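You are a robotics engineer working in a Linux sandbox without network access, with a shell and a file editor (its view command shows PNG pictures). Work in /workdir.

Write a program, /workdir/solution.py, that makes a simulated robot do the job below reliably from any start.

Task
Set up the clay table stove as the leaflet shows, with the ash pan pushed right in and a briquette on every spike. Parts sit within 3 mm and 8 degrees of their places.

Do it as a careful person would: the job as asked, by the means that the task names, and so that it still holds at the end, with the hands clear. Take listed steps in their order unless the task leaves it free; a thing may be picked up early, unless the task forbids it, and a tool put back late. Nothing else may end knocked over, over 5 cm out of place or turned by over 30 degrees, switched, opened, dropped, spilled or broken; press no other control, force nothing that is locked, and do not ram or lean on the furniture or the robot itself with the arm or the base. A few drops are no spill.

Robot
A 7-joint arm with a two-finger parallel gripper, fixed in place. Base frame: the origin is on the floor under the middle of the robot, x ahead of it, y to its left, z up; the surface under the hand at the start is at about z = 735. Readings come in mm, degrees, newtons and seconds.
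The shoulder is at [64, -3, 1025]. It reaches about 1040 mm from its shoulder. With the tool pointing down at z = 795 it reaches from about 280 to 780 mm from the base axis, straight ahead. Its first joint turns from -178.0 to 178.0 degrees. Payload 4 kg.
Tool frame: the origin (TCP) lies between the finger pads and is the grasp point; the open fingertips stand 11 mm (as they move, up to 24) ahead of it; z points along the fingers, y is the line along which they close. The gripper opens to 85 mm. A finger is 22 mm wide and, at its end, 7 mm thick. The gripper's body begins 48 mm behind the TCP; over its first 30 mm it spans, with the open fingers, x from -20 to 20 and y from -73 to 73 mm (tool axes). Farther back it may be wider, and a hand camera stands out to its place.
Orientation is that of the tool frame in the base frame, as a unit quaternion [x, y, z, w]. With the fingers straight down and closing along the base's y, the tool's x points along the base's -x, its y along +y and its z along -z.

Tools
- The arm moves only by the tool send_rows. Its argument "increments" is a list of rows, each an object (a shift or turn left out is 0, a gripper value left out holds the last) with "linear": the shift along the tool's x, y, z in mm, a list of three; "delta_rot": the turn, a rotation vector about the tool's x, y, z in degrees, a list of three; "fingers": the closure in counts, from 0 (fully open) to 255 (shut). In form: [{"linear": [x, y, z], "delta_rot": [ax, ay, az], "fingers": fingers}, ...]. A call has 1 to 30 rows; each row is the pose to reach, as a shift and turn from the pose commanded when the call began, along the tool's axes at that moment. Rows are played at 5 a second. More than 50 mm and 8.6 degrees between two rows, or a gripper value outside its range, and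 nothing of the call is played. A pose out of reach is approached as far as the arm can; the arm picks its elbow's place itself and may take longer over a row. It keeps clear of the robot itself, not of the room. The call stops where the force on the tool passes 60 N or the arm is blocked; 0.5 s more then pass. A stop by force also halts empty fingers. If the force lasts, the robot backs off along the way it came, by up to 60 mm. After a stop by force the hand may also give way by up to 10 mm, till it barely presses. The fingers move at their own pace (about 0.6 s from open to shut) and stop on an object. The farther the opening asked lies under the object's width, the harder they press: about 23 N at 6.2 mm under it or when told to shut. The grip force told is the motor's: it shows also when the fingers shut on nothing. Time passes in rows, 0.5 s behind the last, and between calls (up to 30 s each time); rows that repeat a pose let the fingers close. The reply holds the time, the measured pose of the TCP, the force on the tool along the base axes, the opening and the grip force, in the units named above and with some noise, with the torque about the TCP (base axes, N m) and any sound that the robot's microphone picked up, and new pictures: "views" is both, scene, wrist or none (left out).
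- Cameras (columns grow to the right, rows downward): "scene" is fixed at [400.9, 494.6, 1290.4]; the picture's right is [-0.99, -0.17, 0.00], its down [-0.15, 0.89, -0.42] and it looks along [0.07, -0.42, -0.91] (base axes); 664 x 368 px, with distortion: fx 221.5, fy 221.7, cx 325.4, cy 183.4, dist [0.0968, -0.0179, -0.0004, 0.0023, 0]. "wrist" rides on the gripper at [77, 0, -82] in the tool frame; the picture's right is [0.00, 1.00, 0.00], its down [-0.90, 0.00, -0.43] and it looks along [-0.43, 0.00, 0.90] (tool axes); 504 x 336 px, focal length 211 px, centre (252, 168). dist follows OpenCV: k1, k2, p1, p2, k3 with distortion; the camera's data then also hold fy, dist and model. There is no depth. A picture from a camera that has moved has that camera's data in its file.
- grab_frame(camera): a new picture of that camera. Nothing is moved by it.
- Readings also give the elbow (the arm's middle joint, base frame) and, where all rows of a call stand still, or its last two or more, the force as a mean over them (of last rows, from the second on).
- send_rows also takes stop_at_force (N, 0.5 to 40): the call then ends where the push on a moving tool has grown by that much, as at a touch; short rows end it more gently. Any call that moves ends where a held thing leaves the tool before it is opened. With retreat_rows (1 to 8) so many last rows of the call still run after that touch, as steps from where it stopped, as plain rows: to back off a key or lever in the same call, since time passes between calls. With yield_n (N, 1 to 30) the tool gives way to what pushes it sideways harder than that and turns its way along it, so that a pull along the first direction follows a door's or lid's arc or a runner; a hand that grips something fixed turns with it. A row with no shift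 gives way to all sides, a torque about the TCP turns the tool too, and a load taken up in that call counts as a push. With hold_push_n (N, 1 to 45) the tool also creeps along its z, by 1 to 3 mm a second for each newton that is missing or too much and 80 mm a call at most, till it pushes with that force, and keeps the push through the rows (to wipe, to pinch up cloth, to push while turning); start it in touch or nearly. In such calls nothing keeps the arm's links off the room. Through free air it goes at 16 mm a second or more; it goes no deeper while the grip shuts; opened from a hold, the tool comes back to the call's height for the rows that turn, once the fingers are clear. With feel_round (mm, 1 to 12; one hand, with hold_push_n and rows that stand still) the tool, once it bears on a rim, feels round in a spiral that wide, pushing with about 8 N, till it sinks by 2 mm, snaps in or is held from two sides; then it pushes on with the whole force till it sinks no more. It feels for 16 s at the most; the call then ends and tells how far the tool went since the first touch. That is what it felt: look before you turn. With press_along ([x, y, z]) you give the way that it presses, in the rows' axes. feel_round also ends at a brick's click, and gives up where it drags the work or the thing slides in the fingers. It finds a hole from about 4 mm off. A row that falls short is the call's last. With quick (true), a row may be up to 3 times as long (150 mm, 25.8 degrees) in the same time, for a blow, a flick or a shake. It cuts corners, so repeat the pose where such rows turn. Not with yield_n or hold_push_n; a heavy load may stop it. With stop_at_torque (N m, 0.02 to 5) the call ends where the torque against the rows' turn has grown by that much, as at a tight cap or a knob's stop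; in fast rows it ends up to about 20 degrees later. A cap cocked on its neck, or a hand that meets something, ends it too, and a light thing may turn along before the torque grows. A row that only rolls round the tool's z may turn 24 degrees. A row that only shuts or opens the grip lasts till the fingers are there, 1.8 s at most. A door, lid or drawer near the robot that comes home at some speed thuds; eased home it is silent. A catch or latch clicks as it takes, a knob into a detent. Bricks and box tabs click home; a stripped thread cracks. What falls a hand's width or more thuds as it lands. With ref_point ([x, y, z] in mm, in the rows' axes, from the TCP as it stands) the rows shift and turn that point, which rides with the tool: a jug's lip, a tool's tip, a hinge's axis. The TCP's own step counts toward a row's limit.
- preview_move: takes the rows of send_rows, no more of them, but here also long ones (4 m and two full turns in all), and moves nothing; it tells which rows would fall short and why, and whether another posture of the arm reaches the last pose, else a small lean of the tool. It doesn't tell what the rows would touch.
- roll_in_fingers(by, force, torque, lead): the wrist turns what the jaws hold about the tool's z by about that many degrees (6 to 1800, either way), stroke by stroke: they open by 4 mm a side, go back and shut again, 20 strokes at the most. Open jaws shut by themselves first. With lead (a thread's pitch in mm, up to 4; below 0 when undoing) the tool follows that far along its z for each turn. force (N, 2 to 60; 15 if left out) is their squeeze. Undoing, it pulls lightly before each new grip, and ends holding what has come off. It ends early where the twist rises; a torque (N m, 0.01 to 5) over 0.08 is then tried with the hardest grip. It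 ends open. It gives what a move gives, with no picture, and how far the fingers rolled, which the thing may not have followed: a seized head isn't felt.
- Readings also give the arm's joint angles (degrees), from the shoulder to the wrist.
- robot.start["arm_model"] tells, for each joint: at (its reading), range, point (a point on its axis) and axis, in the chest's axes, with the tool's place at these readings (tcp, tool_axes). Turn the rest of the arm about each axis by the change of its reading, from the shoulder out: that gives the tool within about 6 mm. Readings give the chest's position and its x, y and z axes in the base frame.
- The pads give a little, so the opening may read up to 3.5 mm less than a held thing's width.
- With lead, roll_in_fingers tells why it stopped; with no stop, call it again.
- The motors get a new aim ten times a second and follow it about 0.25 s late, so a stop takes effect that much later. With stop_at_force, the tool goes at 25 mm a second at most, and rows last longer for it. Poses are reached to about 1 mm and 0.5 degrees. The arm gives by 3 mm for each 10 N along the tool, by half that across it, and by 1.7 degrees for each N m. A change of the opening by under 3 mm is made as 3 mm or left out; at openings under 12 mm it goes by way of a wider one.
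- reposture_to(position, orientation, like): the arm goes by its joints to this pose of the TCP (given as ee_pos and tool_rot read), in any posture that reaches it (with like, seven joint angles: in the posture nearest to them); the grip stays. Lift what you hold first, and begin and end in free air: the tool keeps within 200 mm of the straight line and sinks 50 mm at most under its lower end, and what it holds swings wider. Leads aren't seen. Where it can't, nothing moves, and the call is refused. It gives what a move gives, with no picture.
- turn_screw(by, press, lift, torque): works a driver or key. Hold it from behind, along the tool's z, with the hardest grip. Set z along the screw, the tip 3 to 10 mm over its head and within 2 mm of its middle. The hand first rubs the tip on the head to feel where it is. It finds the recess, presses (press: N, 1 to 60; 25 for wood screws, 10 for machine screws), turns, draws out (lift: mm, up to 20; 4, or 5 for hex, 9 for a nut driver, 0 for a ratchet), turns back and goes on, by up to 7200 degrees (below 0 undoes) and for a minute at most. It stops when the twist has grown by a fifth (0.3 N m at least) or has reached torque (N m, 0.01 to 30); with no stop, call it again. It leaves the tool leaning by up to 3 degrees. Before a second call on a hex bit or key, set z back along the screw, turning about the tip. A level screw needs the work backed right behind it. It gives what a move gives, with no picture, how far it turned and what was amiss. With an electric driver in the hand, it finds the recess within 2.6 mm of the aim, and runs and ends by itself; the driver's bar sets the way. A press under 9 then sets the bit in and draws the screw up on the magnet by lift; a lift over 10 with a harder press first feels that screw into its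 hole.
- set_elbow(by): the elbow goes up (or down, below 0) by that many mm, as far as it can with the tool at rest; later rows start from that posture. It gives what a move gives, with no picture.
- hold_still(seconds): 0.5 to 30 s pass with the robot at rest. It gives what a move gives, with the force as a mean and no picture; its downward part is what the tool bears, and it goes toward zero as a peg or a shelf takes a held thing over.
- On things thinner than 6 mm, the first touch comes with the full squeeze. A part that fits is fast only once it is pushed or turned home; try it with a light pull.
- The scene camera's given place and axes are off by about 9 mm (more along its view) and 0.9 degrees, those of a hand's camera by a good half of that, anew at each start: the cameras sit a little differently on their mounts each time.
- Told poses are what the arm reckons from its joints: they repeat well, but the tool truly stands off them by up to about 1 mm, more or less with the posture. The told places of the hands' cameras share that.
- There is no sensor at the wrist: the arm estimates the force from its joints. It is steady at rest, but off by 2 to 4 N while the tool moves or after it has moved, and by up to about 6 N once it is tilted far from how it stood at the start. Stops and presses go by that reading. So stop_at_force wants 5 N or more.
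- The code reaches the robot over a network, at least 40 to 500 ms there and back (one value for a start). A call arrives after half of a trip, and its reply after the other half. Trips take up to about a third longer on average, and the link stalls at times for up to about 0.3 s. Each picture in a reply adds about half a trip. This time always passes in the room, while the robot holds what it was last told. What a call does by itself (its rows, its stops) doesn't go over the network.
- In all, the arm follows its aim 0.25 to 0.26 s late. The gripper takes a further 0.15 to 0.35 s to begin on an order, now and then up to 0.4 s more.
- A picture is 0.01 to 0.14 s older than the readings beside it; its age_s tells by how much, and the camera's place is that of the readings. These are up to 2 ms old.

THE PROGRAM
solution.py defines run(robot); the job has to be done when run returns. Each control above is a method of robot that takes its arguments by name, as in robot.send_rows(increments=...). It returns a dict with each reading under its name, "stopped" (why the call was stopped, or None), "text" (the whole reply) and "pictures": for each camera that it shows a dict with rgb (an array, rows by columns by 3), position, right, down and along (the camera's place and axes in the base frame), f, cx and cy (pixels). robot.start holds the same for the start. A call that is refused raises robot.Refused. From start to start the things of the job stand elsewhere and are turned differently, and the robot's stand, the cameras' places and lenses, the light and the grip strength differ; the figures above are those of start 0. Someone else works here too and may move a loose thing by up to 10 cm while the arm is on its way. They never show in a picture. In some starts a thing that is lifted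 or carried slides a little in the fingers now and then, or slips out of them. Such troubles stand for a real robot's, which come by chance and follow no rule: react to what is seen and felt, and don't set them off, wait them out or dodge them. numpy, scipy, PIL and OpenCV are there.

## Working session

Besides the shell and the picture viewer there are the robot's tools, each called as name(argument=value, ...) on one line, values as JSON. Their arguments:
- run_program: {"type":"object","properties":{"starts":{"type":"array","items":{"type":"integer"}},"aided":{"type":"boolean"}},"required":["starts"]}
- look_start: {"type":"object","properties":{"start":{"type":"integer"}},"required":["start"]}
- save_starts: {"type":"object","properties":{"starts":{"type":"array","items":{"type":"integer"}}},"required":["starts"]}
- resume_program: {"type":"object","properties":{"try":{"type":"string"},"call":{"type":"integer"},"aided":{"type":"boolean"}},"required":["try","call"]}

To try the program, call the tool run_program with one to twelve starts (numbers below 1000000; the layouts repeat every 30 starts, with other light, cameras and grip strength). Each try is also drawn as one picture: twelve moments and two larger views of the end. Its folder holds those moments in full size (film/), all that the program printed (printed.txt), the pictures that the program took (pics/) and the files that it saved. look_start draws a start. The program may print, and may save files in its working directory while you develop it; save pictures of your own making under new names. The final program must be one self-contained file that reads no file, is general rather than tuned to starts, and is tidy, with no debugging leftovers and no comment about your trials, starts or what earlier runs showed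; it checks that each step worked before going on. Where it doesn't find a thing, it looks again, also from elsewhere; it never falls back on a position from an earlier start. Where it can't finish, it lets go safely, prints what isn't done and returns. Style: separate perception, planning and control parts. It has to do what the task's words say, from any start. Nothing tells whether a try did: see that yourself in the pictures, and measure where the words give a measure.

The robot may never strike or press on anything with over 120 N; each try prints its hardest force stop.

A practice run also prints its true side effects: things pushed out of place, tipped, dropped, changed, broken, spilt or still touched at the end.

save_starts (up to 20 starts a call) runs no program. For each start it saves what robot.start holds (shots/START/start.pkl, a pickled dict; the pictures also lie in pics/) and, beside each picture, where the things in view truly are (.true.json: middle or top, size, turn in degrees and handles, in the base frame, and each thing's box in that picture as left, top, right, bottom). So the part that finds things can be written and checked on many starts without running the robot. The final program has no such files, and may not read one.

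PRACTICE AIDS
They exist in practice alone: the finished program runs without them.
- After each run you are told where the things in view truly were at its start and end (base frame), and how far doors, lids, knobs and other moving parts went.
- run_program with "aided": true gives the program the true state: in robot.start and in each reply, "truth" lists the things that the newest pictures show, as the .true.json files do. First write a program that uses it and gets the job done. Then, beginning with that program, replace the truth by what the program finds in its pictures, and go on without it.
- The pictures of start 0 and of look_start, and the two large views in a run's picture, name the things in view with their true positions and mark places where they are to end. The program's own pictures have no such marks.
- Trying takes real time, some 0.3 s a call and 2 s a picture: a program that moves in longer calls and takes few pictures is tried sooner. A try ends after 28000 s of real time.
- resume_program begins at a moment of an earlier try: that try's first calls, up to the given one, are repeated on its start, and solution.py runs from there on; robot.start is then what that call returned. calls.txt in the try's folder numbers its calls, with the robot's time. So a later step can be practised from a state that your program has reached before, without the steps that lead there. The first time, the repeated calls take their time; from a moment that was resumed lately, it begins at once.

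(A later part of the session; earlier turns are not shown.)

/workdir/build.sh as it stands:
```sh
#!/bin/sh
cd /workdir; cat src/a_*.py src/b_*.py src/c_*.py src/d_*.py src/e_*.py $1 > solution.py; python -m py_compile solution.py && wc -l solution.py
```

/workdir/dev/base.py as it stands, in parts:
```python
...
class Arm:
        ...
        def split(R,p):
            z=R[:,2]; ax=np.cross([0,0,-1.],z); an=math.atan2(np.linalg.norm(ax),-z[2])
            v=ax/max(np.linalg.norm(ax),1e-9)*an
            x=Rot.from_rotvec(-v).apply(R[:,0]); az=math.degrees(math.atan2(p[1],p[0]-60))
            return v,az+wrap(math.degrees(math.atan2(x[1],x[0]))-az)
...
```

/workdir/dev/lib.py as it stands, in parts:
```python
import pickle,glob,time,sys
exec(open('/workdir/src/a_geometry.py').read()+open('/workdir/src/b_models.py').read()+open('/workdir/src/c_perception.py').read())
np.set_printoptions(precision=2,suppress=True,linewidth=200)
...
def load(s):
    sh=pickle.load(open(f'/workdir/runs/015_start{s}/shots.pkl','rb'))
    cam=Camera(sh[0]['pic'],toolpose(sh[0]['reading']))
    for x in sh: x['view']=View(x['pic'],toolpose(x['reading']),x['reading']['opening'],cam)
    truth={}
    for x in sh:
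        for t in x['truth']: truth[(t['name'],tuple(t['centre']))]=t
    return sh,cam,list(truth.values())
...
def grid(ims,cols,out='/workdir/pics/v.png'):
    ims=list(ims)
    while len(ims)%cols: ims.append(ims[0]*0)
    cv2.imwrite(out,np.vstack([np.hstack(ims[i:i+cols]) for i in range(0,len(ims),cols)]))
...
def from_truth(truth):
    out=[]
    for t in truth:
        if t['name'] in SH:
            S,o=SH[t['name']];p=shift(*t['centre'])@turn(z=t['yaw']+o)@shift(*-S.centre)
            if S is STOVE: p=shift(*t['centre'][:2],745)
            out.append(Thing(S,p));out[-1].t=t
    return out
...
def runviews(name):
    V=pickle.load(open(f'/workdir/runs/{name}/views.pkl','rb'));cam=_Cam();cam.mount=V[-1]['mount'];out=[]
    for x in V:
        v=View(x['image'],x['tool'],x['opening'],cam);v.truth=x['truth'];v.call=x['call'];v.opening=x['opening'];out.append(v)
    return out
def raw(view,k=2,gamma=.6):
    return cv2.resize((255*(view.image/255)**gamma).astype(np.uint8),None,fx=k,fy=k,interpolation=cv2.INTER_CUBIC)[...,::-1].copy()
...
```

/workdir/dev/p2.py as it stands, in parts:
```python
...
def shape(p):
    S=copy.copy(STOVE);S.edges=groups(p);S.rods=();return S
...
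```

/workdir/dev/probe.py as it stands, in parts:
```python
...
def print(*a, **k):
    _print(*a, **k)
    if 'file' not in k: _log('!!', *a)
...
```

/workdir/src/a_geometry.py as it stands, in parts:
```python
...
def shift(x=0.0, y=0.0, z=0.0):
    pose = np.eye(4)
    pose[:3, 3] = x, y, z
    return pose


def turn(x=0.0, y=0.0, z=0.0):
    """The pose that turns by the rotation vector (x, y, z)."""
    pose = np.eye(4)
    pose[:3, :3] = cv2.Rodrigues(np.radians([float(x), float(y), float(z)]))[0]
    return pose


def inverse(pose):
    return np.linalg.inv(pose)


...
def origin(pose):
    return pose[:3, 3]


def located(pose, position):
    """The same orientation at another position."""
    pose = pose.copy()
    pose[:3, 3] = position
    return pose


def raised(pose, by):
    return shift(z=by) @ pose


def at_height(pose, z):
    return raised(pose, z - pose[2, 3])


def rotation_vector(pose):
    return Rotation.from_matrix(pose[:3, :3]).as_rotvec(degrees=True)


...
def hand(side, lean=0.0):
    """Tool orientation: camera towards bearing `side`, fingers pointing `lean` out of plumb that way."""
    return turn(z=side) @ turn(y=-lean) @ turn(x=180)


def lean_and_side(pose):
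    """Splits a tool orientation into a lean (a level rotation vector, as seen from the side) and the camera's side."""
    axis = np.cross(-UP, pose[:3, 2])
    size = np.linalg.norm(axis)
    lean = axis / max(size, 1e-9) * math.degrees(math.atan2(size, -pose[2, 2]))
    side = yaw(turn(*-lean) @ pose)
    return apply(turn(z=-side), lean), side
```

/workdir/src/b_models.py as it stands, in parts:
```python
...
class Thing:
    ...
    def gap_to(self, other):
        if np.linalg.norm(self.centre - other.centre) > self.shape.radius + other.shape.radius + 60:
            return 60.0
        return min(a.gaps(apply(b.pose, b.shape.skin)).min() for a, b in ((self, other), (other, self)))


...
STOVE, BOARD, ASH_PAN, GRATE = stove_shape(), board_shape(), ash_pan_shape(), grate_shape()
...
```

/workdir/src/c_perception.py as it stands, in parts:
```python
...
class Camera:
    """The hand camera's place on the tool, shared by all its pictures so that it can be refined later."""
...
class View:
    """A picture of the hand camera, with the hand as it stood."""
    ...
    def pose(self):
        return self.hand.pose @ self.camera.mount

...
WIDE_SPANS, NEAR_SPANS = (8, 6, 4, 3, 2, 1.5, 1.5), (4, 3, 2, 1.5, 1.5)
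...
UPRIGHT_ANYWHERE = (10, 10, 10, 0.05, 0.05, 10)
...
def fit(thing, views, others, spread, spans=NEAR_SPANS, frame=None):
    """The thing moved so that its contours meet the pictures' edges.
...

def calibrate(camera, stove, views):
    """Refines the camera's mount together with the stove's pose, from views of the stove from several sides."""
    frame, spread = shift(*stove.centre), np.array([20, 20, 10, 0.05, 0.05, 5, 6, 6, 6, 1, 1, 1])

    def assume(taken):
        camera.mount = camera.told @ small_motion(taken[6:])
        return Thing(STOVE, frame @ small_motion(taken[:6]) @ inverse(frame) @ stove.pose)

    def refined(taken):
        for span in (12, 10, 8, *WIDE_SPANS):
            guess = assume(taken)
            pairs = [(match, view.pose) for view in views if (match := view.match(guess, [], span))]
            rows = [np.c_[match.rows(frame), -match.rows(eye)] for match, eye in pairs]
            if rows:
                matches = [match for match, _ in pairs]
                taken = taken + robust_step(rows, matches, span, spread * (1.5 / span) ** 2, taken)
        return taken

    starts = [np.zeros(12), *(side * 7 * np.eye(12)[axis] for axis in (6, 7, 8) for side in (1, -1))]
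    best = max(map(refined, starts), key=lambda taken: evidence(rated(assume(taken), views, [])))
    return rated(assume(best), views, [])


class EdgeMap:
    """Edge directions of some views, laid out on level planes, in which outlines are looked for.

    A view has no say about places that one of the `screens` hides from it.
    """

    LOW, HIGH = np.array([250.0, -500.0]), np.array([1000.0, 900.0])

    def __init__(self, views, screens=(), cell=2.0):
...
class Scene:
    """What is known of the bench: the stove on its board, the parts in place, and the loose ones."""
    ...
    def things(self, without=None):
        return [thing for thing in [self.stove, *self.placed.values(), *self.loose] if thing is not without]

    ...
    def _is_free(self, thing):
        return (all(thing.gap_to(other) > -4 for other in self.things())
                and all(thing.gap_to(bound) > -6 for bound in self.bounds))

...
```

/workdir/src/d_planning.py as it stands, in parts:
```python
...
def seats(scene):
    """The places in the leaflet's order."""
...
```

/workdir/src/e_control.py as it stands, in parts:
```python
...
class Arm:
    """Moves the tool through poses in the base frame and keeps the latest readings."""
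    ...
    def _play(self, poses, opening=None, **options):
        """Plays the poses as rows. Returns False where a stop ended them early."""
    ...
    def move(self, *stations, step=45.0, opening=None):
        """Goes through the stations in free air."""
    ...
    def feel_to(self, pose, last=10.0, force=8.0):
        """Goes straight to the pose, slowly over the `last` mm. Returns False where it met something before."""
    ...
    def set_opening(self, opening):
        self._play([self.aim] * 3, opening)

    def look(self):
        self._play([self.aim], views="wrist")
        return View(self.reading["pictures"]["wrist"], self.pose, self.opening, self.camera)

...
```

```bash
cd /workdir; cat > dev/t2.py <<'E'
from lib import *
exec(open('/workdir/src/d_planning.py').read())
sc=Scene(Thing(STOVE,shift(672,244,745)))
for s in list(seats(sc)):
    t=Thing(s.shape,s.pose)
    print(s.name, sc._is_free(t), [round(t.gap_to(o),1) for o in sc.things()])
    sc.placed[s.name]=t
E
dev/py t2.py; cat dev/fault.py; sed -n '236,275p' runs/042_start191/log.txt | cut -c1-160 | grep -v drift
```

```text
ash pan True [np.float64(-0.5)]
grate True [np.float64(0.0), np.float64(10.4)]
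briquette 1 False [np.float64(5.0), np.float64(15.6), np.float64(-14.0)]
briquette 2 False [np.float64(5.0), np.float64(15.6), np.float64(-14.0), np.float64(12.1)]
briquette 3 False [np.float64(5.0), np.float64(15.6), np.float64(-14.0), np.float64(12.1), np.float64(58.9)]
briquette 4 False [np.float64(5.0), np.float64(15.6), np.float64(-14.0), np.float64(58.9), np.float64(12.1), np.float64(58.9)]
briquette 5 False [np.float64(5.0), np.float64(15.6), np.float64(-14.0), np.float64(58.9), np.float64(58.9), np.float64(12.1), np.float64(58.9)]
briquette 6 False [np.float64(19.9), np.float64(18.4), np.float64(-14.0), np.float64(58.9), np.float64(58.9), np.float64(58.9), np.float64(12.1), np.float64(12.1)]
pan rest 1 False [np.float64(-6.9), np.float64(64.6), np.float64(38.5), np.float64(24.0), np.float64(24.5), 60.0, 60.0, 60.0, 60.0]
pan rest 2 False [np.float64(-6.9), np.float64(57.5), np.float64(37.8), 60.0, 60.0, 60.0, np.float64(24.5), 60.0, np.float64(23.6), 60.0]
pan rest 3 False [np.float64(-6.9), np.float64(64.6), np.float64(38.5), 60.0, 60.0, np.float64(24.5), 60.0, np.float64(24.5), 60.0, 60.0, 60.0]
grill pan True [np.float64(14.0), np.float64(33.9), np.float64(18.0), np.float64(23.0), np.float64(23.0), np.float64(23.0), np.float64(23.0), np.float64(23.0), np.float64(23.0), np.float64(0.0), np.float64(0.0), np.float64(0.0)]

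# ---- injected drops (practice only) ----
_DROPS = {'ash pan': 1, 'grate': 1, 'briquette': 1, 'pan rest': 3, 'grill pan': 1}
_take = Job.take
def _take_and_drop(j, thing, grip):
    _take(j, thing, grip)
    if _DROPS.get(thing.shape.name, 0) > 0 and tilt(thing.pose) < 10:
        j.lift()
        _DROPS[thing.shape.name] -= 1
        arm = j.arm; poses = arm._line(arm.aim, j.overhead(arm.aim), 45)
        steps = [inverse(arm.aim) @ p for p in poses + [poses[-1]] * 4]
        k = int(np.random.default_rng(int(thing.centre[0] * 100)).integers(0, len(poses)))
        rows = [{'linear': origin(s).tolist(), 'delta_rot': rotation_vector(s).tolist(), 'fingers': 255 if i < k else int(np.interp(grip.width + 12, arm.OPENINGS, arm.COUNTS))} for i, s in enumerate(steps)]
        arm.reading = arm.robot.send_rows(increments=rows); arm.aim = arm.pose
        arm.set_opening(0); _log('DROPPED', thing.shape.name, k, len(poses))
        raise Setback('injected drop')
Job.take = _take_and_drop
[ 941.2 c434] found (v103) stove [683.4 245.8 799.9] tilt 0.0 yaw -6.8 sup 0.63/1094 
      grill pan [544.  607.  772.8] tilt 0.3 yaw 33.3 sup 0.87/636 
      briquette [652.7 200.8 821.6] tilt 0.2 yaw -7.7 sup 0.79/128 
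      briquette [716.5 286.6 821.4] tilt 0.3 yaw -7.9 sup 0.79/115 
      briquette [663.7 293.4 820.9] tilt 0.1 yaw -7.8 sup 0.80/75 
      briquette [630.8 -65.5 769.6] tilt 0.2 yaw 0.3 sup 0.76/175 
      briquette [627.8 249.6 821.5] tilt 0.2 yaw -6.7 sup 0.75/148
[ 963.2 c440] found (v106) stove [683.4 245.8 799.9] tilt 0.0 yaw -6.8 sup 0.63/1094 
      grill pan [543.8 607.  772.8] tilt 0.2 yaw 33.4 sup 0.86/692 
      briquette [717.  286.6 820.8] tilt 0.2 yaw -7.5 sup 0.76/309 
      briquette [652.7 200.5 821.6] tilt 0.4 yaw -7.9 sup 0.75/330 
      briquette [630.8 -65.5 769.6] tilt 0.2 yaw 0.3 sup 0.76/177 
      briquette [627.9 249.3 821.1] tilt 0.1 yaw -7.2 sup 0.72/349 
      briquette [663.8 293.1 820.9] tilt 0.1 yaw -6.6 sup 0.71/256
[ 993.0 c448] straightened [-6.2, 25.7, -0.2, 68.9, 0.1, 73.4, 0.4]
[ 999.5 c450] found (v110) stove [683.4 245.8 799.9] tilt 0.0 yaw -6.8 sup 0.63/1094 
      grill pan [543.9 607.  773.1] tilt 0.2 yaw 33.4 sup 0.78/1086 
      briquette [716.8 286.4 821.6] tilt 0.2 yaw -7.2 sup 0.74/589 
      briquette [652.6 200.5 821.7] tilt 0.4 yaw -7.7 sup 0.72/580 
      briquette [663.7 293.  821.7] tilt 0.1 yaw -6.4 sup 0.71/514 
      briquette [627.9 249.3 821.8] tilt 0.4 yaw -6.9 sup 0.70/602 
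      briquette [630.6 -65.6 770. ] tilt 0.2 yaw -0.1 sup 0.69/280
[1040.5 c462] found (v116) stove [683.4 245.8 799.9] tilt 0.0 yaw -6.8 sup 0.63/1094 
      grill pan [543.7 606.9 773.3] tilt 0.2 yaw 33.5 sup 0.77/2028 
      briquette [716.8 286.4 821.5] tilt 0.2 yaw -7.1 sup 0.75/784 
      briquette [652.6 200.5 821.6] tilt 0.5 yaw -7.7 sup 0.72/716 
      briquette [663.7 293.1 821.6] tilt 0.2 yaw -6.6 sup 0.72/700 
      briquette [630.5 -65.5 770. ] tilt 0.1 yaw 0.4 sup 0.71/436 
      briquette [627.9 249.3 821.8] tilt 0.4 yaw -6.9 sup 0.70/740
[1040.5 c462] found (v116) stove [683.4 245.8 799.9] tilt 0.0 yaw -6.8 sup 0.63/1094 
      grill pan [543.7 606.9 773.3] tilt 0.2 yaw 33.5 sup 0.77/2028 
      briquette [716.8 286.4 821.5] tilt 0.2 yaw -7.1 sup 0.75/784 
      briquette [652.6 200.5 821.6] tilt 0.5 yaw -7.7 sup 0.72/716 
      briquette [663.7 293.1 821.6] tilt 0.2 yaw -6.6 sup 0.72/700 
      briquette [630.5 -65.5 770. ] tilt 0.1 yaw 0.4 sup 0.71/436 
      briquette [627.9 249.3 821.8] tilt 0.4 yaw -6.9 sup 0.70/740
[1084.6 c468] settle v119 briquette [630.5 -65.5 770. ] tilt 0.1 yaw 0.4 sup 0.71/436 => briquette [630.2 -65.6 769.9] tilt 0.1 yaw 1.0 sup 0.87/173 ERR [-0.8  
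[1084.6 c468] plan ('briquette', array([716.8, 286.4, 821.5]), np.float64(5.7), (array([ -0.2, -12.1,   0. ]), 52.890675605323246), -30.000000000000018, 45.7)
[1093.8 c471] follow v120 True briquette [717.3 286.4 821.5] tilt 0.2 yaw -6.8 sup 0.79/61  ERR [ 0.3  0.4 -0.5] tt 0
[1109.7 c480] in hand v121 briquette sup 0.81/45 slide [-0.   0.2  0.9] [0.  1.3 0. ] w 34.4  ERR [ 0.3 -0.5 -1.1] tt 2
```

```bash
cd /workdir; cat > dev/t3.py <<'E'
from lib import *
V=runviews('042_start181')
ims=[]
for i in (114,115,116,117,118,119,120,121,125):
    v=V[i]; T=from_truth(v.truth); print(i,origin(v.pose),v.pose[:3,2],lean_and_side(v.hand.pose))
    ims.append(raw(v,.9,.7))
grid(ims,3)
E
dev/py t3.py
```

```text
114 [ 627.43  339.24 1061.62] [ 0.28 -0.14 -0.95] (array([ -9.26, -41.24,   0.  ]), 3.5644671069097993)
115 [ 692.    193.71 1061.64] [ 0.09  0.3  -0.95] (array([  8.91, -41.4 ,   0.  ]), 44.492876915158014)
116 [ 682.29  313.99 1043.83] [ 0.2  -0.1  -0.97] (array([-10.04, -16.63,   0.  ]), 105.33047615178904)
117 [ 705.81  287.37 1047.78] [ 0.08  0.03 -1.  ] (array([ -0.23, -29.79,   0.  ]), 23.759000966088603)
118 [ 711.32  250.67 1044.1 ] [ 0.06  0.22 -0.97] (array([ 10.03, -16.43,   0.  ]), -57.34151268718008)
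119 [ 702.33  285.01 1035.88] [-0.08  0.03 -1.  ] (array([ -0.14, -20.21,   0.  ]), -24.88079622364655)
120 [ 662.31  284.39 1035.44] [ 0.08  0.04 -1.  ] (array([  0.02, -30.3 ,   0.  ]), 25.13488550708131)
121 [ 688.72  315.9  1024.57] [-0.02 -0.09 -1.  ] (array([ -0.05, -19.79,   0.  ]), 75.64792676013221)
125 [ 529.72   19.83 1109.82] [ 0. -0. -1.] (array([ -0.04, -25.  ,   0.  ]), 90.16607460695208)
```

View /workdir/pics/v.png

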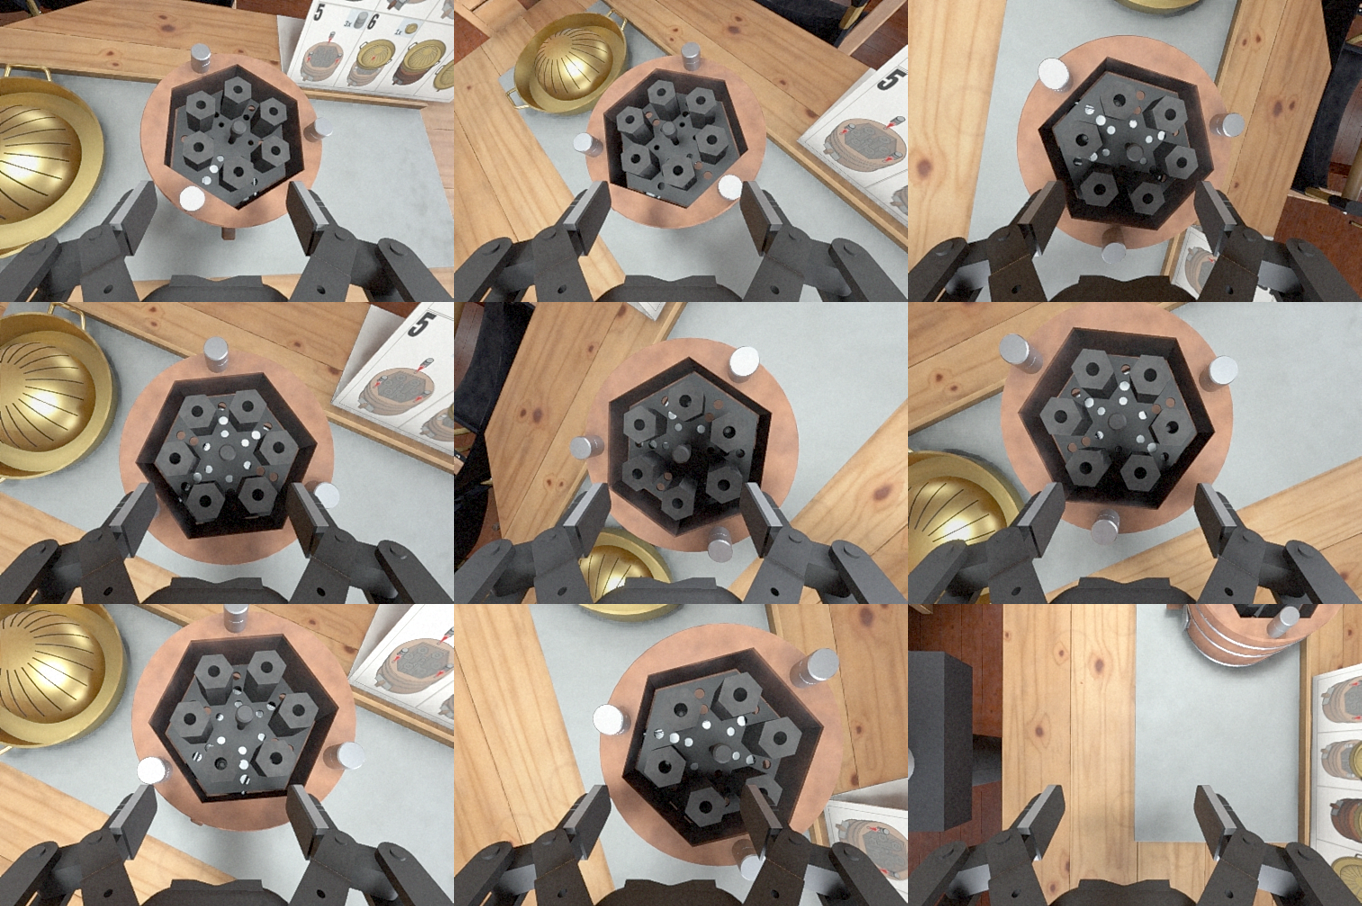

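```bash
cd /workdir; for r in runs/03[5-9]*_start* runs/042*; do [ -f $r/log.txt ] || continue; echo "$(basename $r) $(grep -m1 'found (v' $r/log.txt | sed 's/.*stove//')"; done; python - <<'E'
import json,glob
zs=set()
for f in glob.glob('/workdir/shots/*/pics/*.true.json'):
    j=json.load(open(f))
    for t in (j if isinstance(j,list) else j.get('things',j.get('truth',[]))):
        if 'stove' in t['name']: zs.add((t['name'],t['centre'][2]))
print(zs)
E
```

```text
035_start102  [671.9 193.5 801. ] tilt 0.1 yaw -0.0 sup 0.61/1587 
035_start46  [622.  344.1 800.8] tilt 0.1 yaw -0.0 sup 0.69/1454 
036_start102  [671.9 193.7 800.4] tilt 0.1 yaw -0.1 sup 0.62/1593 
036_start104  [621.8 193.9 800.9] tilt 0.0 yaw 0.0 sup 0.80/1644 
036_start110  [672.4 343.5 800.5] tilt 0.0 yaw -0.1 sup 0.82/1498 
036_start121  [721.8 293.9 800.6] tilt 0.1 yaw -0.0 sup 0.84/1489 
036_start122  [722.7 243.8 800.9] tilt 0.1 yaw -0.0 sup 0.82/1560 
036_start123  [721.9 194.3 801.8] tilt 0.1 yaw -0.0 sup 0.68/1521 
037_start124  [672.3 192.9 800.9] tilt 0.0 yaw -0.1 sup 0.78/1547 
037_start125  [671.7 144.4 801.5] tilt 0.0 yaw 0.0 sup 0.78/1631 
037_start126  [672.  244.  800.6] tilt 0.0 yaw 0.1 sup 0.85/1464 
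037_start127  [622.  193.9 800.7] tilt 0.1 yaw -0.0 sup 0.82/1687 
037_start128  [671.6 294.1 800. ] tilt 0.1 yaw 0.1 sup 0.80/1566 
037_start141  [670.9 243.3 800.8] tilt 0.0 yaw 0.0 sup 0.68/1481 
037_start142  [671.9 294.2 800.6] tilt 0.1 yaw -0.0 sup 0.77/1562 
037_start145  [721.6 244.6 802.3] tilt 0.1 yaw -0.0 sup 0.81/1492 
037_start146  [672.2 143.6 800.3] tilt 0.0 yaw -0.1 sup 0.65/1634 
037_start147  [672.1 243.9 802.1] tilt 0.1 yaw 0.0 sup 0.69/1540 
037_start148  [621.9 144.5 800.2] tilt 0.0 yaw 0.1 sup 0.79/1701 
037_start149  [721.7  93.3 801.5] tilt 0.0 yaw -0.1 sup 0.82/1586 
038_start157  [621.9 193.8 801.6] tilt 0.0 yaw 0.2 sup 0.79/1571 
038_start160  [622.2 193.1 800.5] tilt 0.1 yaw -0.1 sup 0.78/1640 
038_start163  [622.2 193.8 800.5] tilt 0.1 yaw 0.0 sup 0.72/1547 
038_start170  [671.9 345.  800.7] tilt 0.1 yaw 0.0 sup 0.75/1486 
039_start163  [622.4 193.9 798.5] tilt 0.1 yaw 120.0 sup 0.54/1599
042_start102  [671.9 193.7 800.5] tilt 0.0 yaw -0.1 sup 0.63/1596 
042_start160  [622.1 193.2 800.5] tilt 0.1 yaw -0.0 sup 0.77/1644 
042_start163  [622.1 193.7 801.1] tilt 0.1 yaw 0.0 sup 0.72/1544 
042_start181  [722.2 294.  804.7] tilt 0.2 yaw 0.2 sup 0.78/1424 
042_start182  [721.5 243.8 801.1] tilt 0.1 yaw -0.1 sup 0.74/1583 
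042_start191  [671.7 244.2 800.2] tilt 0.1 yaw -0.0 sup 0.74/1530 
042_start195  [622.1 344.1 800.6] tilt 0.0 yaw -0.1 sup 0.81/1505 
042_start197  [622.4 143.7 801.2] tilt 0.1 yaw -0.0 sup 0.75/1716 
042_start198  [621.5 194.3 800.9] tilt 0.1 yaw -0.0 sup 0.80/1621 
042_start199  [721.7 192.9 801.5] tilt 0.0 yaw -0.0 sup 0.82/1547 
042_start203  [621.  192.2 800.5] tilt 0.2 yaw -0.2 sup 0.74/1682 
042_start204  [621.1 244.  800.3] tilt 0.2 yaw 0.0 sup 0.83/1641 
{('stove leaflet', 868.0), ('stove kit board', 748.0), ('clay table stove', 801.0)}
```

```bash
cd /workdir; cat > dev/t4.py <<'E'
from lib import *
import inspect,re
src=open('/workdir/src/c_perception.py').read()
f=src[src.index('def calibrate'):src.index('class EdgeMap')]
runs=sys.argv[1:]
for name in runs:
    V=pickle.load(open(f'/workdir/runs/{name}/views.pkl','rb'))
    out=name
    for sz in (10,.3,.1,.02):
        exec(f.replace('[20, 20, 10,',f'[20, 20, {sz},').replace('starts = [np.zeros(12), *(side * 7 * np.eye(12)[axis] for axis in (6, 7, 8) for side in (1, -1))]','starts=[np.r_[np.zeros(6),origin(inverse(camera.told)@M),rotation_vector(inverse(camera.told)@M)]]'))
        cam=Camera(V[0]['image'],V[0]['tool']); M=V[-1]['mount']
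        W=[View(x['image'],x['tool'],x['opening'],cam) for x in V]
        T=[t for t in V[9]['truth'] if t['name']=='clay table stove'][0]
        st=calibrate(cam,Thing(STOVE,shift(*T['centre'][:2],745)),W[:10])
        # errors of loose parts in the survey
        errs=[]
        TT={}
        for x in V[:6]:
            for t in x['truth']: TT[(t['name'],tuple(t['centre']))]=t
        things=from_truth(TT.values())
        for t in things:
            if t.shape.is_small:
                g=fit(t,W[:10],[o for o in things if o is not t],UPRIGHT_ANYWHERE,WIDE_SPANS[1:])
                if g.support>.55: errs.append(g.centre-t.centre)
        e=np.array(errs)
        out+=f' | {sz}: dz {st.pose[2,3]-745:+.1f} s{st.support:.2f} xy {np.sqrt((e[:,:2]**2).sum(1).mean()):.1f} z {np.median(e[:,2]):+.1f}'
    print(out,flush=True)
E
dev/py t4.py 042_start181 037_start145 037_start147 042_start203 042_start199 037_start128 042_start102 038_start157 042_start191
```

```text
042_start181 | 10: dz +3.4 s0.78 xy 1.1 z +2.4 | 0.3: dz +0.5 s0.77 xy 0.8 z -0.8 | 0.1: dz +0.1 s0.76 xy 0.8 z -1.3 | 0.02: dz +0.0 s0.76 xy 0.8 z -1.3
037_start145 | 10: dz +1.3 s0.81 xy 0.5 z +1.0 | 0.3: dz +0.4 s0.80 xy 0.5 z -0.2 | 0.1: dz +0.1 s0.80 xy 0.5 z -0.7 | 0.02: dz +0.0 s0.80 xy 0.5 z -0.8
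037_start147 | 10: dz +1.1 s0.69 xy 0.4 z +0.8 | 0.3: dz +0.3 s0.69 xy 0.4 z -0.0 | 0.1: dz +0.0 s0.69 xy 0.4 z -0.3 | 0.02: dz +0.0 s0.69 xy 0.4 z -0.3
042_start203 | 10: dz -0.4 s0.73 xy 2.0 z +0.6 | 0.3: dz -0.1 s0.73 xy 2.0 z +0.8 | 0.1: dz -0.0 s0.73 xy 2.0 z +0.9 | 0.02: dz -0.0 s0.73 xy 2.0 z +0.9
042_start199 | 10: dz +0.5 s0.82 xy 1.3 z +1.0 | 0.3: dz +0.2 s0.82 xy 1.3 z +0.7 | 0.1: dz +0.0 s0.82 xy 1.3 z +0.5 | 0.02: dz +0.0 s0.82 xy 1.3 z +0.5
037_start128 | 10: dz -1.0 s0.80 xy 0.7 z -1.2 | 0.3: dz -0.2 s0.80 xy 0.9 z -0.2 | 0.1: dz -0.0 s0.80 xy 1.0 z -0.0 | 0.02: dz -0.0 s0.80 xy 1.0 z +0.0
042_start102 | 10: dz -0.5 s0.63 xy 0.8 z -0.3 | 0.3: dz -0.1 s0.62 xy 0.9 z +0.2 | 0.1: dz -0.0 s0.62 xy 0.9 z +0.3 | 0.02: dz -0.0 s0.62 xy 0.9 z +0.3
038_start157 | 10: dz +0.6 s0.79 xy 0.8 z +0.3 | 0.3: dz +0.2 s0.79 xy 0.8 z -0.2 | 0.1: dz +0.0 s0.79 xy 0.8 z -0.3 | 0.02: dz +0.0 s0.79 xy 0.8 z -0.3
042_start191 | 10: dz -0.8 s0.74 xy 0.3 z -1.5 | 0.3: dz -0.2 s0.74 xy 0.3 z -0.8 | 0.1: dz -0.0 s0.74 xy 0.3 z -0.6 | 0.02: dz -0.0 s0.74 xy 0.3 z -0.6
```

```bash
cd /workdir; cat > dev/swing.py <<'E'


def run(robot):
    robot.start["pictures"] = robot.grab_frame(camera="wrist")["pictures"]
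    arm = Arm(robot)
    def show(k):
        arm.look(); r = arm.reading
        print(k, r["t"], r["ee_pos"], np.round(lean_and_side(arm.pose)[0], 1), round(lean_and_side(arm.pose)[1], 1), r["opening"], r["contact_force"], r["wrist_torque"], [(t["centre"], t["yaw"], t["tilt"], t["foot_top_z"]) for t in r["truth"] if "grill" in t["name"]])
    show(0)
    print(arm.feel_to(at_height(arm.aim, 775), last=0, force=8)); show(1)
    for k in range(6):
        left = arm.pose[2, 3] - 773
        if left < 3: break
        poses = [raised(arm.aim, -d) for d in np.arange(3, min(left, 20) + .1, 3)]
        ok = arm._play(poses, yield_n=3, stop_at_force=25)
        print(arm.reading["text"][:0], arm.reading["stopped"], [l for l in arm.reading["text"].split("\n") if ":" not in l[:22]])
        arm.aim = arm.pose
        show(2 + k)
    arm.set_opening(17); show(9)
E
./build.sh dev/swing.py
```

```text
1863 solution.py
```

resume_program(try="042_start191", call=361, aided=true)

```text
start 191: the program ran to its end; ended at 784 s after 8 calls; force stops 0; side effects: none; picture: runs/047_start191/film.png
truly, at the start (base frame, mm): ash pan middle [540.0, 61.0, 760.0], turned 0.0 degrees; spiked grate middle [702.0, 9.0, 776.0], turned -60.0 degrees; short charcoal briquette middle [525.0, -146.0, 771.0], turned -90.0 degrees; short charcoal briquette middle [595.0, -146.0, 771.0], turned -79.0 degrees; short charcoal briquette middle [659.0, -155.0, 771.0], turned 29.0 degrees; short charcoal briquette middle [735.0, -146.0, 771.0], turned -57.0 degrees; short charcoal briquette middle [520.0, -76.0, 771.0], turned -46.0 degrees; short charcoal briquette middle [588.0, -81.0, 771.0], turned -35.0 degrees; pan rest middle [508.0, 434.0, 758.0], turned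 -90.0 degrees; pan rest middle [437.0, 464.0, 748.0], turned -59.0 degrees; pan rest middle [466.0, 58.0, 748.0], turned 1.0 degrees; domed grill pan middle [638.0, 549.0, 775.0], turned 0.0 degrees
truly, at the end (base frame, mm): spiked grate middle [673.0, 245.0, 822.0], turned -29.0 degrees; short charcoal briquette middle [699.0, 199.0, 822.0], turned -30.0 degrees; short charcoal briquette middle [727.0, 245.0, 822.0], turned -30.0 degrees; short charcoal briquette middle [700.0, 292.0, 822.0], turned 30.0 degrees; pan rest middle [758.0, 293.0, 858.0], turned -90.0 degrees; pan rest middle [673.0, 145.0, 858.0], turned 1.0 degrees; domed grill pan middle [634.0, 551.0, 775.0], turned 0.0 degrees; stove kit board middle [640.0, 244.0, 748.0], turned -90.0 degrees; clay table stove middle [672.0, 244.0, 801.0], turned -90.0 degrees
0 771.3 [546.7, 464.6, 918.0] [-14.7  -0.4   0. ] 134.7 6.0 [2.1, 0.6, -5.9] [-0.37, 0.73, 0.18] [([633.0, 551.0, 916.0], 0.0, 3, [877.0, 955.0])]
True
1 778.7 [547.8, 464.4, 776.8] [-15.3  -0.3   0. ] 134.8 6.0 [0.6, 1.1, -2.1] [-0.26, 0.18, 0.56] [([634.0, 551.0, 778.0], 0.0, 1, [744.0, 812.0])]
 None ["joints allow a turn about the tool's z of: [300.0, -120.0]"]
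2 780.4 [547.8, 464.6, 773.2] [-15.4  -0.3   0. ] 134.8 6.0 [-1.9, -0.6, -2.6] [0.21, -0.33, 0.21] [([634.0, 551.0, 776.0], 0.0, 0, [745.0, 807.0])]
9 783.6 [547.0, 464.2, 772.2] [-14.7  -0.4   0. ] 134.8 16.8 [-0.7, 0.6, 1.4] [-0.17, 0.02, 0.16] [([634.0, 551.0, 775.0], 0.0, 0, [745.0, 805.0])]
```

```bash
cd /workdir; cat > dev/swing.py <<'E'


def run(robot):
    robot.start["pictures"] = robot.grab_frame(camera="wrist")["pictures"]
    arm = Arm(robot)
    def show(k):
        arm.look(); r = arm.reading
        print(k, r["t"], r["ee_pos"], np.round(lean_and_side(arm.pose)[0], 1), round(lean_and_side(arm.pose)[1], 1), r["opening"], r["contact_force"], r["wrist_torque"], [(t["centre"], t["yaw"], t["tilt"], t["foot_top_z"]) for t in r["truth"] if "grill" in t["name"]])
    show(0)
    arm.set_opening(17)
    home = arm.pose
    pan = shift(638, 549, 745)
    for along in (14, -14):
        tool = home @ shift(x=along) @ turn(z=0)
        arm.move(tool @ shift(z=-35), step=15)
        for zz in (11, -11):
            t2 = located(turn(z=zz) @ tool, origin(tool))
            arm.move(t2 @ shift(z=-35), step=15)
            arm.feel_to(t2, last=8)
            arm.set_opening(0); show(("closed", along, zz))
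            arm.move(raised(arm.aim, 120), step=15); show("lifted")
            arm.move(arm.aim @ shift(x=25), arm.aim, step=45); show("shaken")
            if arm.reading["truth"] and max(t["tilt"] for t in arm.reading["truth"] if "grill" in t["name"]) > 25:
                return
            arm.feel_to(t2, last=8)
            arm.set_opening(17)
            arm.move(t2 @ shift(z=-35), step=15)
E
./build.sh dev/swing.py
```

```text
1871 solution.py
```

resume_program(try="042_start191", call=340, aided=true)

```text
start 191: the program ran to its end; ended at 817 s after 49 calls; force stops 0; side effects: none; picture: runs/048_start191/film.png
truly, at the start (base frame, mm): ash pan middle [540.0, 61.0, 760.0], turned 0.0 degrees; spiked grate middle [702.0, 9.0, 776.0], turned -60.0 degrees; short charcoal briquette middle [525.0, -146.0, 771.0], turned -90.0 degrees; short charcoal briquette middle [595.0, -146.0, 771.0], turned -79.0 degrees; short charcoal briquette middle [659.0, -155.0, 771.0], turned 29.0 degrees; short charcoal briquette middle [735.0, -146.0, 771.0], turned -57.0 degrees; short charcoal briquette middle [520.0, -76.0, 771.0], turned -46.0 degrees; short charcoal briquette middle [588.0, -81.0, 771.0], turned -35.0 degrees; pan rest middle [508.0, 434.0, 758.0], turned -90.0 degrees; pan rest middle [437.0, 464.0, 748.0], turned -59.0 degrees; pan rest middle [466.0, 58.0, 748.0], turned 1.0 degrees; domed grill pan middle [638.0, 549.0, 775.0], turned 0.0 degrees
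truly, at the end (base frame, mm): ash pan middle [633.0, 244.0, 772.0], turned -90.0 degrees; spiked grate middle [673.0, 245.0, 822.0], turned -29.0 degrees; short charcoal briquette middle [727.0, 245.0, 822.0], turned -30.0 degrees; short charcoal briquette middle [700.0, 292.0, 822.0], turned 30.0 degrees; pan rest middle [758.0, 293.0, 858.0], turned -90.0 degrees; domed grill pan middle [666.0, 516.0, 775.0], turned -22.0 degrees; stove kit board middle [640.0, 244.0, 748.0], turned -90.0 degrees; clay table stove middle [672.0, 244.0, 801.0], turned -90.0 degrees
0 711.6 [551.4, 463.2, 771.8] [-14.8  -0.1   0. ] 134.6 17.6 [0.8, 1.6, -0.5] [-0.05, -0.01, 0.36] [([638.0, 549.0, 775.0], 0.0, 0, [745.0, 805.0])]
('closed', 14, 11) 721.8 [544.3, 472.4, 772.8] [-15.7  -0.4   0. ] 144.4 11.6 [3.1, 1.1, 0.9] [0.3, -0.06, -0.4] [([639.0, 548.0, 775.0], 1.0, 0, [745.0, 806.0])]
lifted 726.1 [540.9, 473.0, 891.4] [-14.6  -0.1   0. ] 145.8 6.4 [2.2, 1.3, -5.4] [-0.66, 0.58, 0.28] [([607.0, 576.0, 869.0], 21.0, 10, [807.0, 931.0])]
shaken 729.7 [541.7, 473.2, 891.9] [-14.6  -0.1   0. ] 145.8 6.4 [1.7, 0.1, -4.9] [-0.4, 0.51, 0.35] [([607.0, 577.0, 869.0], 21.0, 10, [805.0, 932.0])]
('closed', 14, -11) 747.6 [540.7, 475.2, 772.8] [-15.5   0.1   0. ] 124.8 11.2 [0.3, 2.7, 1.0] [0.37, -0.5, 0.88] [([609.0, 575.0, 775.0], 20.0, 0, [745.0, 805.0])]
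lifted 752.7 [541.2, 473.9, 891.7] [-14.4  -0.1   0. ] 123.6 4.1 [0.1, 0.9, -4.9] [-0.45, 0.51, 0.19] [([639.0, 547.0, 889.0], 1.0, 4, [847.0, 930.0])]
shaken 754.9 [541.4, 474.3, 891.9] [-14.4  -0.1   0. ] 123.6 4.1 [0.1, 2.3, -4.3] [-0.53, 0.5, 0.3] [([639.0, 547.0, 889.0], 1.0, 4, [847.0, 930.0])]
('closed', -14, 11) 774.6 [561.8, 453.5, 772.1] [-15.1   0.1   0. ] 145.7 4.1 [1.4, 0.2, 0.5] [0.12, -0.17, 0.49] [([639.0, 547.0, 775.0], 0.0, 0, [745.0, 805.0])]
lifted 779.7 [561.0, 453.5, 892.2] [-14.5  -0.1   0. ] 145.4 4.3 [1.6, 1.7, -5.5] [-0.71, 0.58, 0.36] [([640.0, 546.0, 889.0], -1.0, 3, [848.0, 930.0])]
shaken 781.8 [561.3, 453.2, 892.5] [-14.9  -0.    0. ] 145.6 4.3 [0.4, 0.8, -4.6] [-0.63, 0.43, 0.19] [([640.0, 546.0, 890.0], -1.0, 3, [850.0, 929.0])]
('closed', -14, -11) 800.0 [560.1, 456.3, 772.7] [-15.5   0.4   0. ] 125.0 11.6 [1.0, 1.2, 0.4] [0.52, -0.22, 1.05] [([640.0, 548.0, 775.0], -2.0, 0, [745.0, 806.0])]
lifted 804.2 [560.5, 453.5, 890.9] [-14.6   0.2   0. ] 123.8 4.1 [1.6, 0.1, -5.8] [-0.38, 0.73, 0.31] [([666.0, 515.0, 888.0], -22.0, 4, [847.0, 928.0])]
shaken 807.1 [561.2, 453.7, 891.5] [-14.6   0.2   0. ] 123.8 4.1 [0.0, 0.9, -4.4] [-0.39, 0.52, 0.12] [([666.0, 515.0, 888.0], -22.0, 4, [848.0, 929.0])]
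```

```bash
cd /workdir; cat > dev/swing.py <<'E'


def run(robot):
    robot.start["pictures"] = robot.grab_frame(camera="wrist")["pictures"]
    arm = Arm(robot)
    def show(k):
        arm.look(); r = arm.reading
        print(k, r["t"], r["ee_pos"], np.round(lean_and_side(arm.pose)[0], 1), round(lean_and_side(arm.pose)[1], 1), r["opening"], r["contact_force"], r["wrist_torque"], [(t["centre"], t["yaw"], t["tilt"], t["foot_top_z"]) for t in r["truth"] if "grill" in t["name"]])
    show(0)
    home = arm.pose
    t2 = raised(home @ shift(z=12) @ turn(y=50) @ shift(z=-12), 4)
    print(origin(t2 @ arm.camera.mount), origin(home @ arm.camera.mount))
    if (t2 @ arm.camera.mount)[2, 3] < (home @ arm.camera.mount)[2, 3] - 5:
        t2 = raised(home @ shift(z=12) @ turn(y=-50) @ shift(z=-12), 4)
    arm.move(home @ shift(z=-35), raised(home, 90), raised(t2, 90), t2 @ shift(z=-35), step=20)
    print(arm.feel_to(t2, last=8))
    arm.set_opening(0); show("closed")
    arm.move(raised(arm.aim, 150), step=15); show("lifted")
    arm.move(raised(home, 160), step=15); show("swung")
    print(arm.feel_to(at_height(arm.aim, 775), last=0, force=8)); show(1)
    for k in range(6):
        left = arm.pose[2, 3] - 773
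        if left < 3: break
        poses = [raised(arm.aim, -d) for d in np.arange(3, min(left, 20) + .1, 3)]
        ok = arm._play(poses, yield_n=3, stop_at_force=25)
        print(arm.reading["stopped"], [l for l in arm.reading["text"].split("\n") if ":" not in l[:22]])
        arm.aim = arm.pose
        show(2 + k)
    arm.set_opening(17); show(9)
E
./build.sh dev/swing.py
```

```text
1873 solution.py
```

resume_program(try="042_start191", call=340, aided=true)

```text
start 191: the program ran to its end; ended at 762 s after 27 calls; force stops 1, the hardest at 60 N; side effects: mk pan is still touched; picture: runs/049_start191/film.png
truly, at the start (base frame, mm): ash pan middle [540.0, 61.0, 760.0], turned 0.0 degrees; spiked grate middle [702.0, 9.0, 776.0], turned -60.0 degrees; short charcoal briquette middle [525.0, -146.0, 771.0], turned -90.0 degrees; short charcoal briquette middle [595.0, -146.0, 771.0], turned -79.0 degrees; short charcoal briquette middle [659.0, -155.0, 771.0], turned 29.0 degrees; short charcoal briquette middle [735.0, -146.0, 771.0], turned -57.0 degrees; short charcoal briquette middle [520.0, -76.0, 771.0], turned -46.0 degrees; short charcoal briquette middle [588.0, -81.0, 771.0], turned -35.0 degrees; pan rest middle [508.0, 434.0, 758.0], turned -90.0 degrees; pan rest middle [437.0, 464.0, 748.0], turned -59.0 degrees; pan rest middle [466.0, 58.0, 748.0], turned 1.0 degrees; domed grill pan middle [638.0, 549.0, 775.0], turned 0.0 degrees
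truly, at the end (base frame, mm): spiked grate middle [673.0, 245.0, 822.0], turned -29.0 degrees; short charcoal briquette middle [647.0, 293.0, 822.0], turned -150.0 degrees; short charcoal briquette middle [700.0, 199.0, 822.0], turned -30.0 degrees; short charcoal briquette middle [727.0, 245.0, 822.0], turned -30.0 degrees; short charcoal briquette middle [700.0, 292.0, 822.0], turned 30.0 degrees; pan rest middle [759.0, 293.0, 858.0], turned -90.0 degrees; pan rest middle [672.0, 145.0, 858.0], turned 1.0 degrees; domed grill pan middle [635.0, 546.0, 775.0], turned 0.0 degrees; stove kit board middle [640.0, 244.0, 748.0], turned -90.0 degrees; clay table stove middle [672.0, 244.0, 801.0], turned -90.0 degrees
551.4, 463.2, 771.8] [-14.8  -0.1   0. ] 134.6 17.6 [0.7, 1.6, -0.5] [-0.04, -0.04, 0.37] [([638.0, 549.0, 775.0], 0.0, 0, [745.0, 805.0])]
[548.3551261  427.40927248 878.39065903] [483.4 502.2 850.9]
False
closed 723.1 [573.3, 445.6, 812.1] [-16.5 -42.2   0. ] 141.4 0.0 [2.1, 2.0, -0.2] [-0.24, 0.5, 0.51] [([638.0, 549.0, 775.0], 0.0, 0, [745.0, 805.0])]
lifted 728.0 [574.9, 443.6, 962.0] [-16.6 -42.4   0. ] 141.4 0.0 [2.8, 2.0, -1.8] [0.18, 0.53, 0.48] [([638.0, 549.0, 775.0], 0.0, 0, [745.0, 805.0])]
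swung 733.5 [551.9, 461.9, 931.2] [-15.   -0.5   0. ] 134.7 0.0 [0.7, -1.0, -0.2] [0.22, 0.06, 0.35] [([638.0, 549.0, 775.0], 0.0, 0, [745.0, 805.0])]
False
1 740.8 [551.8, 462.8, 798.9] [-14.9  -0.5   0. ] 134.7 0.0 [0.1, 0.9, 0.8] [0.0, 0.22, 0.37] [([638.0, 549.0, 775.0], 0.0, 0, [745.0, 805.0])]
None ["joints allow a turn about the tool's z of: [300.0, -120.0]"]
2 743.5 [551.5, 462.6, 797.5] [-15.8  -0.4   0. ] 134.6 0.0 [-3.5, -3.4, 21.2] [-0.1, 0.34, 0.36] [([638.0, 549.0, 775.0], 0.0, 0, [745.0, 805.0])]
stopped in row 6: the force on the tool passed its limit at 60 N (the readings are from after the stop); the commanded pose is now the measured one ["joints allow a turn about the tool's z of: [310.0, -120.0]"]
3 746.8 [552.9, 463.5, 795.4] [-17.7  -0.2   0. ] 134.7 0.0 [0.4, 0.2, 1.3] [-0.01, -0.08, 0.4] [([637.0, 548.0, 775.0], 0.0, 0, [745.0, 805.0])]
None ["joints allow a turn about the tool's z of: [310.0, -120.0]"]
4 749.5 [552.5, 463.2, 795.3] [-18.4   0.1   0. ] 134.6 0.0 [-3.3, -2.6, 22.3] [-0.26, 0.04, 0.36] [([637.0, 548.0, 775.0], 0.0, 0, [745.0, 805.0])]
None ["joints allow a turn about the tool's z of: [310.0, -120.0]"]
5 752.2 [552.1, 463.0, 795.1] [-18.9  -0.1   0. ] 134.6 0.0 [-0.8, -0.1, 40.8] [-0.13, 0.26, 0.4] [([637.0, 548.0, 775.0], 0.0, 0, [745.0, 806.0])]
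stopped in row 6: the arm was blocked (hand on something outside); the commanded pose is now the measured one ["joints allow a turn about the tool's z of: [310.0, -120.0]"]
6 755.4 [552.2, 463.5, 795.6] [-19.7  -0.    0. ] 134.6 0.0 [-0.9, 0.6, 2.9] [-0.43, 0.01, 0.35] [([637.0, 547.0, 775.0], 0.0, 0, [745.0, 805.0])]
None ["joints allow a turn about the tool's z of: [310.0, -130.0]"]
7 758.2 [551.7, 463.0, 795.3] [-20.3  -0.    0. ] 134.6 0.0 [-3.4, -2.0, 24.0] [-0.56, 0.21, 0.38] [([637.0, 548.0, 775.0], 0.0, 0, [745.0, 805.0])]
9 761.9 [551.8, 463.0, 797.4] [-20.5   0.    0. ] 134.6 17.2 [2.7, 2.9, 2.7] [-0.25, 0.05, 0.15] [([635.0, 546.0, 775.0], 0.0, 0, [745.0, 805.0])]
```

```bash
cd /workdir; cat > dev/swing.py <<'E'


def run(robot):
    robot.start["pictures"] = robot.grab_frame(camera="wrist")["pictures"]
    arm = Arm(robot)
    def show(k):
        arm.look(); r = arm.reading
        print(k, r["t"], r["ee_pos"], np.round(lean_and_side(arm.pose)[0], 1), round(lean_and_side(arm.pose)[1], 1), r["opening"], r["contact_force"], r["wrist_torque"], [(t["centre"], t["yaw"], t["tilt"], t["foot_top_z"]) for t in r["truth"] if "grill" in t["name"]])
    home = arm.pose
    arm.set_opening(0); show("closed")
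    arm._play([raised(home @ shift(z=12) @ turn(y=a) @ shift(z=-12), 6 * a / 52) for a in range(4, 53, 4)], stop_at_force=30); show("turned")
    arm.move(raised(arm.aim, 150), step=15); show("lifted")
    arm.move(raised(home, 160), step=15); show("swung")
E
./build.sh dev/swing.py
```

```text
1857 solution.py
```

resume_program(try="042_start191", call=340, aided=true)

```text
start 191: the program ran to its end; ended at 730 s after 9 calls; force stops 0; side effects: mk pan is still touched; picture: runs/050_start191/film.png
truly, at the start (base frame, mm): ash pan middle [540.0, 61.0, 760.0], turned 0.0 degrees; spiked grate middle [702.0, 9.0, 776.0], turned -60.0 degrees; short charcoal briquette middle [525.0, -146.0, 771.0], turned -90.0 degrees; short charcoal briquette middle [595.0, -146.0, 771.0], turned -79.0 degrees; short charcoal briquette middle [659.0, -155.0, 771.0], turned 29.0 degrees; short charcoal briquette middle [735.0, -146.0, 771.0], turned -57.0 degrees; short charcoal briquette middle [520.0, -76.0, 771.0], turned -46.0 degrees; short charcoal briquette middle [588.0, -81.0, 771.0], turned -35.0 degrees; pan rest middle [508.0, 434.0, 758.0], turned -90.0 degrees; pan rest middle [437.0, 464.0, 748.0], turned -59.0 degrees; pan rest middle [466.0, 58.0, 748.0], turned 1.0 degrees; domed grill pan middle [638.0, 549.0, 775.0], turned 0.0 degrees
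truly, at the end (base frame, mm): ash pan middle [633.0, 244.0, 772.0], turned -90.0 degrees; spiked grate middle [673.0, 245.0, 822.0], turned -29.0 degrees; short charcoal briquette middle [700.0, 199.0, 822.0], turned -30.0 degrees; short charcoal briquette middle [700.0, 292.0, 822.0], turned 30.0 degrees; short charcoal briquette middle [619.0, 245.0, 822.0], turned -30.0 degrees; pan rest middle [587.0, 293.0, 858.0], turned -89.0 degrees; domed grill pan middle [650.0, 536.0, 934.0], turned -3.0 degrees; clay table stove middle [672.0, 244.0, 801.0], turned -90.0 degrees; stove kit board middle [640.0, 244.0, 748.0], turned -90.0 degrees
closed 713.2 [551.3, 463.3, 771.8] [-15.3  -0.1   0. ] 134.5 6.0 [-0.3, 0.4, -0.3] [0.15, -0.21, 0.38] [([638.0, 549.0, 775.0], 0.0, 0, [745.0, 805.0])]
turned 717.5 [556.7, 461.6, 779.5] [-16.3 -46.7   0. ] 140.9 7.1 [-7.1, 5.5, 8.6] [-1.92, -1.04, -0.49] [([640.0, 550.0, 780.0], 0.0, 2, [743.0, 817.0])]
lifted 722.4 [558.3, 457.4, 922.7] [-17.  -50.7   0. ] 142.1 10.4 [1.6, 0.9, -5.4] [-0.48, 0.73, 0.27] [([639.0, 549.0, 900.0], 1.0, 14, [829.0, 970.0])]
swung 729.7 [551.8, 463.2, 932.3] [-14.7  -0.2   0. ] 134.3 7.1 [1.6, 1.2, -5.1] [-0.37, 0.61, 0.41] [([650.0, 536.0, 934.0], -3.0, 41, [786.0, 1082.0])]
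```

```bash
cd /workdir; tail -3 runs/050_start191/calls.txt; cat > dev/swing.py <<'E'


def run(robot):
    robot.start["pictures"] = robot.grab_frame(camera="wrist")["pictures"]
    arm = Arm(robot)
    def show(k):
        arm.look(); r = arm.reading
        print(k, r["t"], r["ee_pos"], np.round(lean_and_side(arm.pose)[0], 1), round(lean_and_side(arm.pose)[1], 1), r["opening"], r["contact_force"], r["wrist_torque"], [(t["centre"], t["yaw"], t["tilt"], t["foot_top_z"]) for t in r["truth"] if "grill" in t["name"]])
    show(0)
    for k in range(5):
        ok = arm.feel_to(at_height(arm.aim, 772), last=0, force=20); show((k, ok))
        if ok: break
    arm.set_opening(17); show(9)
E
./build.sh dev/swing.py
```

```text
347 722.4 s send_rows
348 728.1 s send_rows
349 729.7 s send_rows
1857 solution.py
```

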